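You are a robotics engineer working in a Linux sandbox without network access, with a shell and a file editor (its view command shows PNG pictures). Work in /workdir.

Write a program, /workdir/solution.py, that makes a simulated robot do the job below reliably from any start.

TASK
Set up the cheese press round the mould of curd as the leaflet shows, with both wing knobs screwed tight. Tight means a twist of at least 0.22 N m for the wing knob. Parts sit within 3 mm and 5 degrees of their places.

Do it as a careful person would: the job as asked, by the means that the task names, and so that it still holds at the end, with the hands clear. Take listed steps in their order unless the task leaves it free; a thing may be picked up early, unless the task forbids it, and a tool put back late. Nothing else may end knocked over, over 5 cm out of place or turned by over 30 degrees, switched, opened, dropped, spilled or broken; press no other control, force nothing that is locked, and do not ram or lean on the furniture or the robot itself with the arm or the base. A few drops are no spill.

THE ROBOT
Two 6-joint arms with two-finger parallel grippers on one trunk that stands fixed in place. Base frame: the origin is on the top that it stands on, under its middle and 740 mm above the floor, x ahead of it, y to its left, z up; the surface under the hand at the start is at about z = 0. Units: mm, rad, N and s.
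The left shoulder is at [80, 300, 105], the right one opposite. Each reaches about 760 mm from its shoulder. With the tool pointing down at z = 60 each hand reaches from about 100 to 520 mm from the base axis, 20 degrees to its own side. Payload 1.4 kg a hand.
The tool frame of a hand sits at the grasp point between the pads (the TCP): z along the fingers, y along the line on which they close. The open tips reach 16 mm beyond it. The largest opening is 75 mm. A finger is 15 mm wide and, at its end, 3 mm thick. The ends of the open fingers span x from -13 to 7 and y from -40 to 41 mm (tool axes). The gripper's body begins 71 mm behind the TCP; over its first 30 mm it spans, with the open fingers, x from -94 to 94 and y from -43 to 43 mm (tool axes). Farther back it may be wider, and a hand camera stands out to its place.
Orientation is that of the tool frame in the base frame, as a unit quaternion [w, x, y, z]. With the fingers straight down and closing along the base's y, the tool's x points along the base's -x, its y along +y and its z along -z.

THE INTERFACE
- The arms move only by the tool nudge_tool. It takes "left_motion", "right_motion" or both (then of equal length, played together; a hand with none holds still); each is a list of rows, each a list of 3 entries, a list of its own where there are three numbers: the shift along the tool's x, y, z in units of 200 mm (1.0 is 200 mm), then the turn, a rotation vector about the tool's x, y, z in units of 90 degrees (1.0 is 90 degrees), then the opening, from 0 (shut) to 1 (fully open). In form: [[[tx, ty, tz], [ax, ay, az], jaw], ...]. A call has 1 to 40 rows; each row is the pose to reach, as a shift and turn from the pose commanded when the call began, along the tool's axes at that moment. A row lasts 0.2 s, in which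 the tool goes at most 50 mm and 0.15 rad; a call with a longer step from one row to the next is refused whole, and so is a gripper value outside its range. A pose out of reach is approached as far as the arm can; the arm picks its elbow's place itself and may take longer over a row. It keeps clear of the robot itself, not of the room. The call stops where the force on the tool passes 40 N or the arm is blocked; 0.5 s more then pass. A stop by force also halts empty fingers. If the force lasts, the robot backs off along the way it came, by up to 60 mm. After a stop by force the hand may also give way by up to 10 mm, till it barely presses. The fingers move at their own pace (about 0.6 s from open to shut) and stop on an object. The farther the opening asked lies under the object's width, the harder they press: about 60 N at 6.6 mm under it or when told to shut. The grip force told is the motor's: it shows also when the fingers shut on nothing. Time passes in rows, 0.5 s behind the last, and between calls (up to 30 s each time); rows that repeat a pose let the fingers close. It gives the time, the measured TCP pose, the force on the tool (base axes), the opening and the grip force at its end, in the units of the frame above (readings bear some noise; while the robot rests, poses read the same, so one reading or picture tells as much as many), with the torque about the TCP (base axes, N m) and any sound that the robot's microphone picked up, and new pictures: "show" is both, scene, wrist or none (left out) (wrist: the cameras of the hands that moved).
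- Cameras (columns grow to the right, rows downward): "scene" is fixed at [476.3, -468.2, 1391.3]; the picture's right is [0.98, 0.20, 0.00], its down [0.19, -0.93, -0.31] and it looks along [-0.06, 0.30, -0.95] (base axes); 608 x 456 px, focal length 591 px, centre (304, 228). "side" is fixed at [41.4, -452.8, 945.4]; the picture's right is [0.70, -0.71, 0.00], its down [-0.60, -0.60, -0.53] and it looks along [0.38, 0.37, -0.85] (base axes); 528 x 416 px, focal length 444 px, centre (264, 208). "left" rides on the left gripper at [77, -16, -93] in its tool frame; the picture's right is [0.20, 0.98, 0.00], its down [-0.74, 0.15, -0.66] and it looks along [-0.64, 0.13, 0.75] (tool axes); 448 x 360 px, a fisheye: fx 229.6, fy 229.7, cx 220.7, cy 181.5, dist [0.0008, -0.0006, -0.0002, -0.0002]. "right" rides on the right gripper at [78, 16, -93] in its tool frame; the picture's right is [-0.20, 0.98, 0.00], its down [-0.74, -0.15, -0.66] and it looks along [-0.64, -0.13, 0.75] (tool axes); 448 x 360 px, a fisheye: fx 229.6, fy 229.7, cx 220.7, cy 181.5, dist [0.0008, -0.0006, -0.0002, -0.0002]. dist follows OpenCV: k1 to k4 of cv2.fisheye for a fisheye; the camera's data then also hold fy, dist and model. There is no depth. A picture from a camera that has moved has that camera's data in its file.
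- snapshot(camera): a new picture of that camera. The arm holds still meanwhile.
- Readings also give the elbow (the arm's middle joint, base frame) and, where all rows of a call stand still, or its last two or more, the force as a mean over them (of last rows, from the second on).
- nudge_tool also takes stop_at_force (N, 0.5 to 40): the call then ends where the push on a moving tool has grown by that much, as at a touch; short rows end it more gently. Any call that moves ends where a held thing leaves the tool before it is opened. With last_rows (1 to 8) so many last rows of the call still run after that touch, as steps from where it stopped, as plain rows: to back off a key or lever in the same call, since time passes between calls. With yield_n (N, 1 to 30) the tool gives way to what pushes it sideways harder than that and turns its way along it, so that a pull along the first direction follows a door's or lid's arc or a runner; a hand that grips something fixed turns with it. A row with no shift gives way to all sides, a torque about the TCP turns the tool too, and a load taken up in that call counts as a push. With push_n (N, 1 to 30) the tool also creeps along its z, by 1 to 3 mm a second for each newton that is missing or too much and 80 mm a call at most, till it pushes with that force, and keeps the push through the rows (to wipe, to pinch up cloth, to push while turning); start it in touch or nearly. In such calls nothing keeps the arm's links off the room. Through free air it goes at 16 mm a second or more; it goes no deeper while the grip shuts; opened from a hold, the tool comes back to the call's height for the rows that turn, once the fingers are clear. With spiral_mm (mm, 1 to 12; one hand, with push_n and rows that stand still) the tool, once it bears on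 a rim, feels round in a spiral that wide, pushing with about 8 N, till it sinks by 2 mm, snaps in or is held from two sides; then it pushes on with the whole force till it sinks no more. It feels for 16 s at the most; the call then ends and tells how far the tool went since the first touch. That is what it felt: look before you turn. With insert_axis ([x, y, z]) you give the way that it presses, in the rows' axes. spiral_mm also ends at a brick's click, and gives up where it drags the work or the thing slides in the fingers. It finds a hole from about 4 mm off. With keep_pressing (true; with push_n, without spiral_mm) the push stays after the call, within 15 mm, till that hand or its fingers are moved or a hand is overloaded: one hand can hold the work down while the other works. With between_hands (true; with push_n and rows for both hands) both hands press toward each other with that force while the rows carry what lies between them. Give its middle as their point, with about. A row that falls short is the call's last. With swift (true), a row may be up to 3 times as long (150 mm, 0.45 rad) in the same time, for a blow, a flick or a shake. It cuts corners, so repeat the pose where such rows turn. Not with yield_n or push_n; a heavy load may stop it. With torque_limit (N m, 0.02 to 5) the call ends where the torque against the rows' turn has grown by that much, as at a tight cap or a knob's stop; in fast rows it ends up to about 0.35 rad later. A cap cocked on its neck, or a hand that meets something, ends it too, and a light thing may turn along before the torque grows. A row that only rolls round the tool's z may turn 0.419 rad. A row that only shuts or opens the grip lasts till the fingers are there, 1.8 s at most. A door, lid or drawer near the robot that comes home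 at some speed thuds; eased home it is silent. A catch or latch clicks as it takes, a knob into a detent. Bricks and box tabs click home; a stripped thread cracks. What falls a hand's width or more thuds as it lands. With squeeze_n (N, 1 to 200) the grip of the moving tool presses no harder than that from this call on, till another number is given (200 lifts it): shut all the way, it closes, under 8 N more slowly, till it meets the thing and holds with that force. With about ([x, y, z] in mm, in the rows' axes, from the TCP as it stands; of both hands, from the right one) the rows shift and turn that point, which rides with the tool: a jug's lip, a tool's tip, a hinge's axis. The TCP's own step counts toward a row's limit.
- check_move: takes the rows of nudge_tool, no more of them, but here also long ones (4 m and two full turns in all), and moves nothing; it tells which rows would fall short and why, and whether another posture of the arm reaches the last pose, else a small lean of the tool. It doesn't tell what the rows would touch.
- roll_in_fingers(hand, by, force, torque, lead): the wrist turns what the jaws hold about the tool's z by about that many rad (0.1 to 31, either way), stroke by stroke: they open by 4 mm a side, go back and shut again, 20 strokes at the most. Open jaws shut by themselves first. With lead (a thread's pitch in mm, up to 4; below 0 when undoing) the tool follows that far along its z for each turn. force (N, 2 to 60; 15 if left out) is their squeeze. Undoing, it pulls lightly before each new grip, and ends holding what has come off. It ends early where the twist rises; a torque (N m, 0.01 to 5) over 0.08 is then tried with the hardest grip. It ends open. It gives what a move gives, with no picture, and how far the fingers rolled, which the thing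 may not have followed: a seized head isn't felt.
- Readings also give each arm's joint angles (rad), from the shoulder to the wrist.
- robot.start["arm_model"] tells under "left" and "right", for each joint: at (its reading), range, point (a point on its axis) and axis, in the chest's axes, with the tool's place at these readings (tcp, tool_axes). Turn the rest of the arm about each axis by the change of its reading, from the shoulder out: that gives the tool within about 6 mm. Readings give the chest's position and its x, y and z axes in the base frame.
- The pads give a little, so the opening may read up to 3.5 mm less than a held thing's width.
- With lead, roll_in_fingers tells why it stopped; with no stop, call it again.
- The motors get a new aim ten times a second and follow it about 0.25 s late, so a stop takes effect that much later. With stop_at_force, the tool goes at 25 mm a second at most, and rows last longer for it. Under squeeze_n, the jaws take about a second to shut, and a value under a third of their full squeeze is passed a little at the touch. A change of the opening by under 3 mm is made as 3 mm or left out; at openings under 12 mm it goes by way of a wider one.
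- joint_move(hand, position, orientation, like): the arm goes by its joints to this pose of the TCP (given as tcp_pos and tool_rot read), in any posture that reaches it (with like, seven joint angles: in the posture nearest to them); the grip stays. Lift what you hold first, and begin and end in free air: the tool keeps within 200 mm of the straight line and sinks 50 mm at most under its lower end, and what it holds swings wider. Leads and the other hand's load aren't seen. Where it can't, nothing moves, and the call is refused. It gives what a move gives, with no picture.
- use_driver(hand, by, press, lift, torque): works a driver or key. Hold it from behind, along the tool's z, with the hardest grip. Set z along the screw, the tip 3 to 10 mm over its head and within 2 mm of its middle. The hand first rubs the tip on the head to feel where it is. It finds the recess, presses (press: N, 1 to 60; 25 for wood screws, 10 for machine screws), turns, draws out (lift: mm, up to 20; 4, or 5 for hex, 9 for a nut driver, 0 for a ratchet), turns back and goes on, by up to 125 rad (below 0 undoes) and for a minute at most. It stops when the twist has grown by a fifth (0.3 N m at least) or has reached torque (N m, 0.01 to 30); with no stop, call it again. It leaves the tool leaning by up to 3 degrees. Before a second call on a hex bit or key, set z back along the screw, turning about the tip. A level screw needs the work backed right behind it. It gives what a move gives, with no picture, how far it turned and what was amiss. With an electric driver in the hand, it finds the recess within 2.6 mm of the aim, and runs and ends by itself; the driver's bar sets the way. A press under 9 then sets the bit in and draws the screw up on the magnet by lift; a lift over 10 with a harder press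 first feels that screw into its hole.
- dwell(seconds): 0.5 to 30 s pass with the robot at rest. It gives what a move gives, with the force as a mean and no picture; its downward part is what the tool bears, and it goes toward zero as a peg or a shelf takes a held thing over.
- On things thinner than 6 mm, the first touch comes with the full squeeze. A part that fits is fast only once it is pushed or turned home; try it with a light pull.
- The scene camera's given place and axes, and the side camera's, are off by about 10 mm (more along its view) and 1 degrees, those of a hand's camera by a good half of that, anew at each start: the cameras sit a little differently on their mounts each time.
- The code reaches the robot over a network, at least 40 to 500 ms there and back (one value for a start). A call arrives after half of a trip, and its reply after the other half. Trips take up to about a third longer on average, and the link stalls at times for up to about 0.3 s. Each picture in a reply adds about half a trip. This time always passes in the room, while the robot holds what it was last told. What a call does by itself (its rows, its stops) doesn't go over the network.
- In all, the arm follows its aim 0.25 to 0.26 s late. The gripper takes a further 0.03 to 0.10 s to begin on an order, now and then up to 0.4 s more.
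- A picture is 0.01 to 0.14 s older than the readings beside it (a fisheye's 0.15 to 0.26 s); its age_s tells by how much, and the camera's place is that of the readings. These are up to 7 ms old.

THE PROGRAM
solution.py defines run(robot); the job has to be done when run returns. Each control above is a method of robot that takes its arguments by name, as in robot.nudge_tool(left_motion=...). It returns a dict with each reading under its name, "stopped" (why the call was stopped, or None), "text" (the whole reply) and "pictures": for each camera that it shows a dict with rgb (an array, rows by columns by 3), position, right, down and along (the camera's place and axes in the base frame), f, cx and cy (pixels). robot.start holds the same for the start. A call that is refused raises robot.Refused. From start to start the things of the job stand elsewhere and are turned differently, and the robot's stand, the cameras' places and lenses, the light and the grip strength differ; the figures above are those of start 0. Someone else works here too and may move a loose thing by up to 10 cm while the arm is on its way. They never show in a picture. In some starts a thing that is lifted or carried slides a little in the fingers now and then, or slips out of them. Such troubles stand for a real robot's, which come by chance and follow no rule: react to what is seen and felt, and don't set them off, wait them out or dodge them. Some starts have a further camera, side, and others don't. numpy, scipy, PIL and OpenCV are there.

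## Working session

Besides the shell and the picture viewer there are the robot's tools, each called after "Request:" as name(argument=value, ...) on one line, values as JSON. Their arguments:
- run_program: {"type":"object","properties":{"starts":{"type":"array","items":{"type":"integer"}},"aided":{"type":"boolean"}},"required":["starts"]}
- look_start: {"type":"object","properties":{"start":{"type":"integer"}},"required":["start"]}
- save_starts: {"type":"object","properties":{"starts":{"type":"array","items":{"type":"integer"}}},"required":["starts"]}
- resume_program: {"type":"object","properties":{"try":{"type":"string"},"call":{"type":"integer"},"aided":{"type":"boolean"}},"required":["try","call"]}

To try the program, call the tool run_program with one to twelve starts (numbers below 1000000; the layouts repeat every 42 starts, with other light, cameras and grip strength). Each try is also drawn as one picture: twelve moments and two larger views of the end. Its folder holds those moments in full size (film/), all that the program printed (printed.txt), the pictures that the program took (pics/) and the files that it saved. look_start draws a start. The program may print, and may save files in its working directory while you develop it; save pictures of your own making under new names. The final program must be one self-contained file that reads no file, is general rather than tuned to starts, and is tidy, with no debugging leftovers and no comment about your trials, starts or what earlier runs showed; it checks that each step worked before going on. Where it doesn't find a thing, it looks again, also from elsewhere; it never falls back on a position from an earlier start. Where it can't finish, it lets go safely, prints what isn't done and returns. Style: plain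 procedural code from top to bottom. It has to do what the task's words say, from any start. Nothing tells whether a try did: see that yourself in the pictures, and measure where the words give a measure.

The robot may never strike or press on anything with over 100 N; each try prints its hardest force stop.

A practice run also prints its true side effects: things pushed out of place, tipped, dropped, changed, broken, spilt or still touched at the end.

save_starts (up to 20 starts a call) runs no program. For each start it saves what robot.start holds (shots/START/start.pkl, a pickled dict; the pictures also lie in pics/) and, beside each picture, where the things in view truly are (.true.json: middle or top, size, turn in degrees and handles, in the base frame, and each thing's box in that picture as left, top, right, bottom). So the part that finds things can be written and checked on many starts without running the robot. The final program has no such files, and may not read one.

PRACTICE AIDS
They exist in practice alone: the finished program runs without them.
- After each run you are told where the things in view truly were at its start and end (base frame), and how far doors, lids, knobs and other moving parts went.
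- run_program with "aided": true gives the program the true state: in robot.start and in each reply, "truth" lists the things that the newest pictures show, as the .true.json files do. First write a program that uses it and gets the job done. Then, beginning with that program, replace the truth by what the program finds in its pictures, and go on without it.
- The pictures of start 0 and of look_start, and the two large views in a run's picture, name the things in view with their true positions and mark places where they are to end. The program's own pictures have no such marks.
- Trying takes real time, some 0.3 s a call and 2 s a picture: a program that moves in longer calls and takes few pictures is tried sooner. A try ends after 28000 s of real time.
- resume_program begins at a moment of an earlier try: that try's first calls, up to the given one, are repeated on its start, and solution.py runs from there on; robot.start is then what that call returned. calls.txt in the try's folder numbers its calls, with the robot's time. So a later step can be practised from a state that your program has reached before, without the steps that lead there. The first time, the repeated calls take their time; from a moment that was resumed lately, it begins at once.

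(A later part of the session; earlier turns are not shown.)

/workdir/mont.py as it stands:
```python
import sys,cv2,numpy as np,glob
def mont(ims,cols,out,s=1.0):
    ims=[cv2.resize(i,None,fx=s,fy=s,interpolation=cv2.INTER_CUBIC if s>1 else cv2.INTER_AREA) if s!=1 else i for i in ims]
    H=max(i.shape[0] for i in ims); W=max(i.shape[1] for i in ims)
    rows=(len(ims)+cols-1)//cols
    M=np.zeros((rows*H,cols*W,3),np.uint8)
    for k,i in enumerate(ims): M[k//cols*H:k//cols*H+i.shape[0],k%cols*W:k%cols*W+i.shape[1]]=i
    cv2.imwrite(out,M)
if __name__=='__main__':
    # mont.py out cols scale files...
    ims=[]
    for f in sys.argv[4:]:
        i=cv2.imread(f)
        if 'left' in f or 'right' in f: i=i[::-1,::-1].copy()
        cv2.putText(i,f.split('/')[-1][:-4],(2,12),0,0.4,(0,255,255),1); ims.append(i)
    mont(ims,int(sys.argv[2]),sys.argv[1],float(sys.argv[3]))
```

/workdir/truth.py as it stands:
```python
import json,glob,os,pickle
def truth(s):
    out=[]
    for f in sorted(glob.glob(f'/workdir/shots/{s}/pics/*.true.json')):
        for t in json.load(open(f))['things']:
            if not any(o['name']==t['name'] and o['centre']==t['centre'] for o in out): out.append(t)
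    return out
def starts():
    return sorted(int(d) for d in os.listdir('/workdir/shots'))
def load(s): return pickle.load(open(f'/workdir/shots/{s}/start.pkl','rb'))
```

```bash
cd /workdir && wc src/*.py && cat build.py dev.py plantest.py
```

```text
  160   797  5321 src/a_math.py
  100   668  4847 src/b_shapes.py
   49   472  3646 src/c_models.py
  308  1816 14460 src/d_vision.py
   68   487  3548 src/dev0.py
   19    64  1070 src/e1.py
   43   333  2509 src/e2.py
   29   206  1769 src/e3.py
   34   159  1843 src/e4.py
   27   248  1621 src/e5.py
   27   327  1945 src/e6.py
   22   209  1568 src/e7.py
   19   122   897 src/e8.py
  165  1091  8215 src/e_hand.py
  198  1207  9206 src/f_motion.py
   13    63   497 src/g_rest.py
  136   845  6447 src/h_look.py
  133  1070  7664 src/i_grasp.py
  208  1085  9228 src/j_steps.py
   84   410  2515 src/k.py
   43   205  1718 src/y_run.py
  106   635  5415 src/z_dev.py
 1991 12519 95949 total
#!/usr/bin/env python3
import sys,glob,re
mode=sys.argv[1] if len(sys.argv)>1 else 'dev'
text=''
for f in sorted(glob.glob('/workdir/src/[a-z]_*.py')):
    if mode=='final' and f.endswith('_dev.py'): continue
    text+=open(f).read()
if mode=='final': text=''.join(l for l in text.splitlines(True) if not l.rstrip().endswith('#D'))
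else: text='import os\nos.environ["OMP_NUM_THREADS"]=os.environ["OPENBLAS_NUM_THREADS"]="1"\n'+text
compile(text,'solution.py','exec')
open('/workdir/solution.py','w').write(text); print(mode,text.count('\n'),'lines')
import sys,glob,pickle,json,time,os
sys.path.insert(0,'/workdir')
_files=[f for f in sorted(glob.glob('/workdir/src/[a-z]_*.py'))]
for _f in _files: exec(compile(open(_f).read(),_f,'exec'))
from mont import mont
np.set_printoptions(precision=2,suppress=True,linewidth=170)
def all_truth(s,extra=()):
    import truth as tr
    out=tr.truth(s%42 if s!=60 else 60)
    for t in extra:
        if not any(o['name']==t['name'] and np.linalg.norm(np.array(o['centre'])-t['centre'])<3 for o in out): out.append(t)
    return out
def clear():
    frames.clear(); arms.clear(); belief.cov=np.zeros((0,0))
def put_truth(things,sig=(0.4,0.2,0.1*DEG,0.4*DEG)):
    names=[]
    for t in things:
        k=KIND[t['name']]
        if k not in MODELS or 3<t['tilt']<60: continue
        n=k if k not in('spring','washer','knob') else f"{k} {1+sum(x.startswith(k) for x in names)}"
        if n in names: continue
        put(n,truth_pose(t),sig,None,k); names.append(n)
    return names
def read_q(r,h):
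    w,x,y,z=r[h+'_tool_rot']; T=pose(Rotation.from_quat([x,y,z,w]).as_matrix(),r[h+'_tcp_pos']); return ik(h,T)
def campose(p): 
    U,_,V=np.linalg.svd(np.array([p['right'],p['down'],p['along']]).T); return pose(U@V,p['position'])
DEV.offline=True
def load_look(f):
    d=pickle.load(open(f,'rb')); load_state(d['state']); belief.cov=belief.cov.astype(float)
    p=dict(d['picture']); p['rgb']=cv2.imdecode(p['rgb'],1); v=make_view(d['camera'],p); v.picture=p
    return v,d
from dev import *
import truth
# offline: plan every step of a layout, assuming that each one works
def setup(s):
    clear(); st=truth.load(s); link.reply=st
    for h in SIDE: add_hand(h,ik(h,PARKED[h]),75)
    for t in truth.truth(s):
        k=KIND[t['name']]; n=k if k not in("spring","washer","knob") else f"{k} {1+sum(x.startswith(k) for x in frames)}"
        T=truth_pose(t)
        if n not in frames: rest_at(n,T,1)
    if 'rest' not in frames and 'metal_bar' in frames and 'wooden_bar' in frames:
        m,w=world('metal_bar'),world('wooden_bar'); rest_at('rest',shift(0,0,-14)@m@shift(0,33*np.sign((inv(m)@w)[1,3]),0),1)
if __name__=='__main__':
  for s in map(int,sys.argv[1:]):
    setup(s); out=[]; t0=time.time()
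    for name in ORDER:
        seat=seat_of(name)
        if name not in frames: rest_at(name,seat_pose(seat,np.eye(4)),1); out.append(name+' ?'); continue
        p=plan_transfer(name,seat); txt=''
        if p.spot is not None:
            txt=f'{p.hand[0]}>'; rest_at(name,p.spot,1); p=plan_transfer(name,seat)
        c,w,d=place_costs(p.hand,name,seat,p.grasp.T[None])
        out.append(f"{name[:2]+name[-1]} {txt}{p.hand[0]}{np.degrees(np.arccos(-p.grasp.T[2,2])):.0f}/{p.cost:.1f}"+(f"d{d[0]:.0f}" if d[0] else ''))
        rest_at(name,seat_pose(seat,turns(24)[0] if name.startswith(('washer','spring')) else seat.ways[w[0]]),1)
    print(s,' '.join(out),f'{time.time()-t0:.0f}s',flush=True)
```

```bash
cd /workdir && cat src/a_math.py src/b_shapes.py src/c_models.py
```

```text
"""Sets up the cheese press: dish, mould, follower, block, wooden bar, springs, metal bar, washers, knobs and pin.

Every part has a small solid model. One Kalman filter holds the poses of the parts, the cameras and both hands, and is
corrected by fitting the models' edges to the pictures. The same models serve to choose grasps and collision-free paths.
Lengths are in mm and angles in rad.
"""
from types import SimpleNamespace as Record

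import cv2
import numpy as np
from scipy.ndimage import minimum_filter1d
from scipy.sparse.csgraph import dijkstra
from scipy.spatial import ConvexHull
from scipy.spatial.transform import Rotation

cv2.setNumThreads(1)
DEG = np.pi / 180
UP = np.array([0.0, 0.0, 1.0])


# ---------------------------------------------------------------- poses

def rot(vector):
    return cv2.Rodrigues(np.asarray(vector, float))[0]


def rotvec(R):
    return Rotation.from_matrix(R).as_rotvec()


def rx(angle):
    return rot([angle, 0, 0])


def ry(angle):
    return rot([0, angle, 0])


def rz(angle):
    return rot([0, 0, angle])


def pose(R=None, p=(0, 0, 0)):
    T = np.eye(4)
    if R is not None:
        T[:3, :3] = R
    T[:3, 3] = p
    return T


def shift(x, y, z):
    return pose(p=(x, y, z))


def inv(T):
    return pose(T[:3, :3].T, -T[:3, :3].T @ T[:3, 3])


def apply(T, points):
    return points @ T[:3, :3].T + T[:3, 3]


def norm(vectors):
    return np.sqrt((np.asarray(vectors) ** 2).sum(-1))


def unit(vectors):
    vectors = np.asarray(vectors, float)
    return vectors / np.maximum(norm(vectors), 1e-9)[..., None]


def wrap(angle, period=2 * np.pi):
    return (angle + period / 2) % period - period / 2


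def heading(vector):
    return np.arctan2(vector[1], vector[0])


def angle_between(a, b):
    return np.arccos(np.clip(unit(a) @ unit(b), -1, 1))


def turn_onto(a, b):
    """The smallest rotation that takes direction a to direction b."""
    return rot(unit(np.cross(a, b)) * angle_between(a, b))


def blend(A, B, t):
    return pose(A[:3, :3] @ rot(t * rotvec(A[:3, :3].T @ B[:3, :3])), A[:3, 3] + t * (B[:3, 3] - A[:3, 3]))


# ---------------------------------------------------------------- arm kinematics

SIDE = {"left": 1.0, "right": -1.0}
OTHER = {"left": "right", "right": "left"}
JOINT_LOW = np.array([-2.583, -1.535, 0.035, -1.535, 0.035, -2.059])
JOINT_HIGH = np.array([3.019, 2.059, 3.054, 1.535, 3.106, 2.059])
UPPER_ARM, FOREARM, FOREARM_BEND, WRIST = 264.0, np.hypot(245.0, 60.0), np.arctan2(60.0, 245.0), 74.0
WRIST_TO_TCP = np.array([44.0, 0.0, 166.4])
DOWN = np.diag([-1.0, 1.0, -1.0])


def arm_foot(hand):
    return np.array([60.0, 300.0 * SIDE[hand], 0.0])


def arm_points(hand, q):
    """Shoulder, elbow, first and second wrist joint, and the tool pose, for joint angles of shape (..., 6)."""
    s, q = SIDE[hand], np.moveaxis(np.asarray(q, float), -1, 0)[..., None]
    out = np.cos(q[0]) * [1, 0, 0] - s * np.sin(q[0]) * [0, 1, 0]
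    side = np.cross(UP, out)
    pitch, lean, roll = q[1] + q[2] + q[3], s * (q[4] - np.pi / 2), s * q[5]
    along = [out * np.sin(a) + UP * np.cos(a) for a in (q[1], q[1] + q[2] - FOREARM_BEND, pitch)]
    shoulder = arm_foot(hand) + 20 * out + 105 * UP
    elbow = shoulder + UPPER_ARM * along[0]
    knuckle = elbow + FOREARM * along[1]
    wrist = knuckle + WRIST * along[2]
    z = along[2] * np.cos(lean) + side * np.sin(lean)
    x0 = np.cross(side, along[2])
    x = x0 * np.cos(roll) - np.cross(z, x0) * np.sin(roll)
    T = np.zeros(z.shape[:-1] + (4, 4))
    T[..., :3, :3] = np.stack([x, np.cross(z, x), z], -1)
    T[..., :3, 3], T[..., 3, 3] = wrist + T[..., :3, :3] @ WRIST_TO_TCP, 1
    return shoulder, elbow, knuckle, wrist, T


def fk(hand, q):
    return arm_points(hand, q)[-1]


def ik(hand, T):
    """Joint angles for tool poses of shape (..., 4, 4); NaN where the arm is too short."""
    s, R = SIDE[hand], T[..., :3, :3]
    w = T[..., :3, 3] - R @ WRIST_TO_TCP - arm_foot(hand) - 105 * UP
    yaw = np.arctan2(w[..., 1], w[..., 0])
    c, n = np.cos(yaw)[..., None], np.sin(yaw)[..., None]
    out, side, up = c * R[..., 0, :] + n * R[..., 1, :], c * R[..., 1, :] - n * R[..., 0, :], R[..., 2, :]
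    lean = np.arcsin(np.clip(side[..., 2], -1, 1))
    pitch = np.pi - np.arctan2(out[..., 2], -up[..., 2])
    roll = np.arctan2(-side[..., 0], side[..., 1])
    r = np.hypot(w[..., 0], w[..., 1]) - 20 - WRIST * np.sin(pitch)
    z = w[..., 2] - WRIST * np.cos(pitch)
    with np.errstate(invalid="ignore"):
        bend = np.arccos((r * r + z * z - UPPER_ARM ** 2 - FOREARM ** 2) / (2 * UPPER_ARM * FOREARM))
    q1 = np.arctan2(r, z) - np.arctan2(FOREARM * np.sin(bend), UPPER_ARM + FOREARM * np.cos(bend))
    q2 = bend + FOREARM_BEND
    return np.stack([-s * yaw, q1, q2, pitch - q1 - q2, np.pi / 2 + s * lean, s * roll], -1)


def joint_room(q):
    """How far the nearest joint is from its end; a nearly straight elbow counts as an end."""
    room = np.minimum(np.minimum(q - JOINT_LOW, JOINT_HIGH - q).min(-1), 0.5 * (q[..., 2] - FOREARM_BEND - 0.2))
    return np.nan_to_num(room, nan=-1.0)


def arm_jacobian(hand, q):
    """Shift and turn of the tool, in its own axes, for each joint."""
    steps = inv(fk(hand, q)) @ fk(hand, q + 1e-4 * np.eye(6))
    return np.vstack([steps[:, :3, 3].T, steps[:, 2, 1], steps[:, 0, 2], steps[:, 1, 0]]) / 1e-4


# ---------------------------------------------------------------- solid models
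# A piece is a pair: its solids, and its edges as rows of (point, direction, radius, weight). An edge with a radius is the
# outline of a round wire about that point, and so depends on where the camera is.

EDGE_STEP = 1.5


def edge_rows(points, directions, radius=0.0, weight=1.0):
    n = len(points)
    return np.column_stack([points, unit(np.broadcast_to(directions, (n, 3))), np.broadcast_to(radius, n), np.full(n, weight)])


def line(a, b, radius=(0.0, 0.0), weight=1.0):
    a, b = np.asarray(a, float), np.asarray(b, float)
    n = max(1, int(norm(b - a) / EDGE_STEP))
    t = (np.arange(n) + 0.5) / n
    return edge_rows(a + t[:, None] * (b - a), b - a, radius[0] + t * (radius[1] - radius[0]), weight)


def circle(r, z, x=0.0, y=0.0, radius=0.0, weight=1.0):
    a = np.linspace(0, 2 * np.pi, max(12, int(2 * np.pi * r / EDGE_STEP)), endpoint=False)
    points = np.column_stack([x + r * np.cos(a), y + r * np.sin(a), np.full(len(a), z)])
    return edge_rows(points, np.column_stack([-np.sin(a), np.cos(a), 0 * a]), radius, weight)


def drawn(*edges):
    return [], list(edges)


def hoop(r, z, thickness, weight=1.0):
    return drawn(circle(r, z, radius=thickness / 2, weight=weight), circle(r, z, radius=-thickness / 2, weight=weight))


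def tube(r, z0, z1, bore=0.0, x=0.0, y=0.0, top=None, weights=(1.0, 1.0, 1.0)):
    """An upright cylinder, cone or pipe; the weights are those of its foot, its sides and its top."""
    top = r if top is None else top
    edges = [circle(r, z0, x, y, weight=weights[0]), circle(top, z1, x, y, weight=weights[2])]
    edges += [line((x, y, z0), (x, y, z1), (s * r, s * top), weights[1]) for s in (-1, 1)]
    if bore:
        edges += [circle(bore, z0, x, y, weight=weights[0]), circle(bore + top - r, z1, x, y, weight=weights[2])]
    solid = Record(planes=None, x=x, y=y, r=min(r, top), wide=max(r, top), bore=bore, z0=z0, z1=z1,
                   corners=np.vstack([edges[0][::4, :3], edges[1][::4, :3]]))
    return [solid], edges


def hull(corners, weight=1.0):
    corners = np.array(corners, float)
    planes = ConvexHull(corners).equations
    planes = planes[np.unique(planes.round(3) + 0.0, axis=0, return_index=True)[1]]
    lies_on, edges = np.abs(corners @ planes[:, :3].T + planes[:, 3]) < 1e-3, []
    for i, j in zip(*np.triu_indices(len(corners), 1)):
        normals = planes[lies_on[i] & lies_on[j], :3]
        if len(normals) > 1 and (normals @ normals.T).min() < 0.97:
            edges.append(line(corners[i], corners[j], weight=weight))
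    return [Record(planes=planes, corners=corners)], edges


def box(xs, ys, zs, weight=1.0):
    return hull([(x, y, z) for x in xs for y in ys for z in zs], weight)


def model(*pieces):
    solids = [solid for piece in pieces for solid in piece[0]]
    edges = np.vstack([edge for piece in pieces for edge in piece[1]])
    corners = np.vstack([solid.corners for solid in solids])
    middle = (corners.min(0) + corners.max(0)) / 2
    return Record(solids=solids, edges=edges[edges[:, 7] > 0], corners=corners, middle=middle,
                  radius=norm(corners - middle).max() + 1)


def solid_distance(solid, p):
    """Distance from points to a solid, below zero inside; somewhat too small off a hull's corners."""
    if solid.planes is not None:
        return (p @ solid.planes[:, :3].T + solid.planes[:, 3]).max(-1)
    r = np.hypot(p[..., 0] - solid.x, p[..., 1] - solid.y)
    radial = np.maximum(r - solid.wide, solid.bore - r) if solid.bore else r - solid.wide
    axial = np.maximum(solid.z0 - p[..., 2], p[..., 2] - solid.z1)
    return np.hypot(np.maximum(radial, 0), np.maximum(axial, 0)) + np.minimum(np.maximum(radial, axial), 0)


def length_inside(solid, eye, points):
    """How far each line of sight from the eye to the points runs inside a solid."""
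    ray = points - eye + 1e-7
    if solid.planes is not None:
        rate = ray @ solid.planes[:, :3].T
        t = -(solid.planes[:, :3] @ eye + solid.planes[:, 3]) / (rate + 1e-12)
        enter, leave = np.where(rate < 0, t, 0).max(1), np.where(rate >= 0, t, 1).min(1)
        return np.maximum(np.minimum(leave, 1) - np.maximum(enter, 0), 0) * norm(ray)
    ta, tb = (solid.z0 - eye[2]) / ray[:, 2], (solid.z1 - eye[2]) / ray[:, 2]
    enter, leave = np.maximum(np.minimum(ta, tb), 0), np.minimum(np.maximum(ta, tb), 1)
    off = eye[:2] - (solid.x, solid.y)
    a = (ray[:, :2] ** 2).sum(1)
    nearest = -(ray[:, :2] @ off) / a
    total = 0
    for r, sign in ((solid.r - 0.3, 1), (solid.bore + 0.3, -1))[:2 if solid.bore else 1]:
        half = np.sqrt(np.maximum(nearest ** 2 - (off @ off - r * r) / a, 0))
        total = total + sign * np.maximum(np.minimum(leave, nearest + half) - np.maximum(enter, nearest - half), 0)
    return total * norm(ray)


D = dict(bh=26.0, ringR=63.0, ringz=27.0, ringt=5.0, rodr=4.0, colr=7.0, colz=30.0, rodtop=224.0,
         dishb=57.5, disht=60.0, dishh=20.0, dishw=2.5, iringR=48.0, iringz=5.0, iringt=4.5, spw=10.6, spz=16.0,
         mr=45.0, mh=72.0, mw=3.3, curd=47.0, fr=41.0, fh=7.5, fbr=21.0, fbh=36.0, fpr=6.0, fph=45.0,
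         kr=28.0, kh=26.0, kb=6.8, wy=16.0, wh=18.5, whole=4.8, my=14.2, mz=9.5, mhole=4.7, mmid=5.3,
         sr=10.8, sh=37.5, sb=4.6, war=13.0, wah=4.5, wab=5.0, pr=4.8, phr=8.7, phz=68.0, ph=85.0,
         hubr=8.5, hubh=14.0, hubb=4.0, wt=2.6, w0=7.0, w1=24.0, wz0=2.0, wz1=10.5, wz2=23.5, wz3=23.8,
         pbh=10.0, sockr=11.5, sockx=75.0, socky=29.0, restx=52.0, resty=48.0, restw=4.5, resth=14.0, restc=7.6)
ROD_X = 95.0
FINGER = np.array([  # z, then the front and back x, then the inner and outer y
    (16, 5.1, -5.4, 0.15, 2.55), (13, 5.0, -8.3, 0.1, 3.15), (0, 5.0, -20, 0.3, 5.2), (-20, 5.2, -38, 1.5, 10.65),
    (-38, 5.15, -55.2, 2.65, 18.5), (-52, 4.7, -91, 3.6, 24.7), (-62, 4, -91, 4.6, 25.1)])


def finger(side):
    rings = [[(x, side * y, z) for x in (front, back) for y in (inner, outer)] for z, front, back, inner, outer in FINGER]
    ridges = [line(a, b) for k in range(5) for a, b in list(zip(rings[k], rings[k + 1]))[:4 if k < 4 else 2]]
    end = [line(rings[0][i], rings[0][j]) for i, j in ((0, 1), (1, 3), (3, 2), (2, 0))]
    return model(drawn(*ridges, *end), *[hull(sum(rings[i:j + 1], []), 0) for i, j in ((0, 2), (2, 3), (3, 4), (4, 6))])


def build_models(D):
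    d = Record(**D)
    rods = [piece for x in (-ROD_X, ROD_X) for piece in (tube(d.rodr, d.bh, d.rodtop, x=x, weights=(0, 1, 1)), tube(d.colr, d.bh, d.colz, x=x, weights=(.5, .5, .5)))]
    wing = [(d.w0, d.wz0), (d.w0, d.wz2), (d.w1, d.wz3), (d.w1, d.wz1), (d.w0 + 2, d.wz0)]
    return dict(
        base=model(box((-125, 125), (-75, 75), (0, d.bh), 0.6), hoop(d.ringR, d.ringz, d.ringt), *rods),
        dish=model(tube(d.dishb, 0, d.dishh, d.dishb - d.dishw, top=d.disht), tube(d.dishb - 1, 0, 2, weights=(0, 0, 0)), hoop(d.iringR, d.iringz, d.iringt, 0.5),
                   box((-d.spw, d.spw), (-76, -59), (d.spz, d.dishh))),
        mould=model(tube(d.mr, 0, d.mh, d.mr - d.mw), tube(d.mr - d.mw, 0, d.curd, weights=(0, 0, 0.3))),
        follower=model(tube(d.fr, 0, d.fh), tube(d.fbr, d.fh, d.fbh), tube(d.fpr, d.fbh, d.fph, weights=(.5, .5, .5))),
        block=model(tube(d.kr, 0, d.kh, d.kb)),
        wooden_bar=model(box((-115, 115), (-d.wy, d.wy), (0, d.wh)), drawn(*[circle(d.whole, z, x) for x in (-ROD_X, ROD_X) for z in (0, d.wh)])),
        metal_bar=model(box((-115, 115), (-d.my, d.my), (0, d.mz)), drawn(*[circle(r, z, x) for x, r in ((-ROD_X, d.mhole), (0, d.mmid), (ROD_X, d.mhole)) for z in (0, d.mz)])),
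        spring=model(tube(d.sr, 0, d.sh, d.sb)),
        washer=model(tube(d.war, 0, d.wah, d.wab)),
        pin=model(tube(d.pr, 0, d.phz), tube(d.phr, d.phz, d.ph)),
        knob=model(tube(d.hubr, 0, d.hubh, d.hubb), *[hull([(s * x, y, z) for x, z in wing for y in (-d.wt, d.wt)]) for s in (-1, 1)]),
        board=model(box((-100, 100), (-55, 55), (0, d.pbh)), tube(d.sockr, d.pbh, 35, 5.5, d.sockx, d.socky)),
        rest=model(*[box((x - d.restw, x + d.restw), (-d.resty, d.resty), (0, d.resth)) for x in (-d.restx, d.restx)], box((-d.restx, d.restx), (-d.restc, d.restc), (0, 5))),
        leaflet=model(hull([(x, y, z) for x in (-210, 210) for y, z in ((-96, 0), (96, 0), (0, 265))])),
        finger_a=finger(1),
        finger_b=finger(-1),
        palm=model(box((-96, 4), (-44, 44), (-82, -62.5), 0), tube(28, -190, -82, x=-44, weights=(0, 0, 0))),
    )


MODELS = build_models(D)
```

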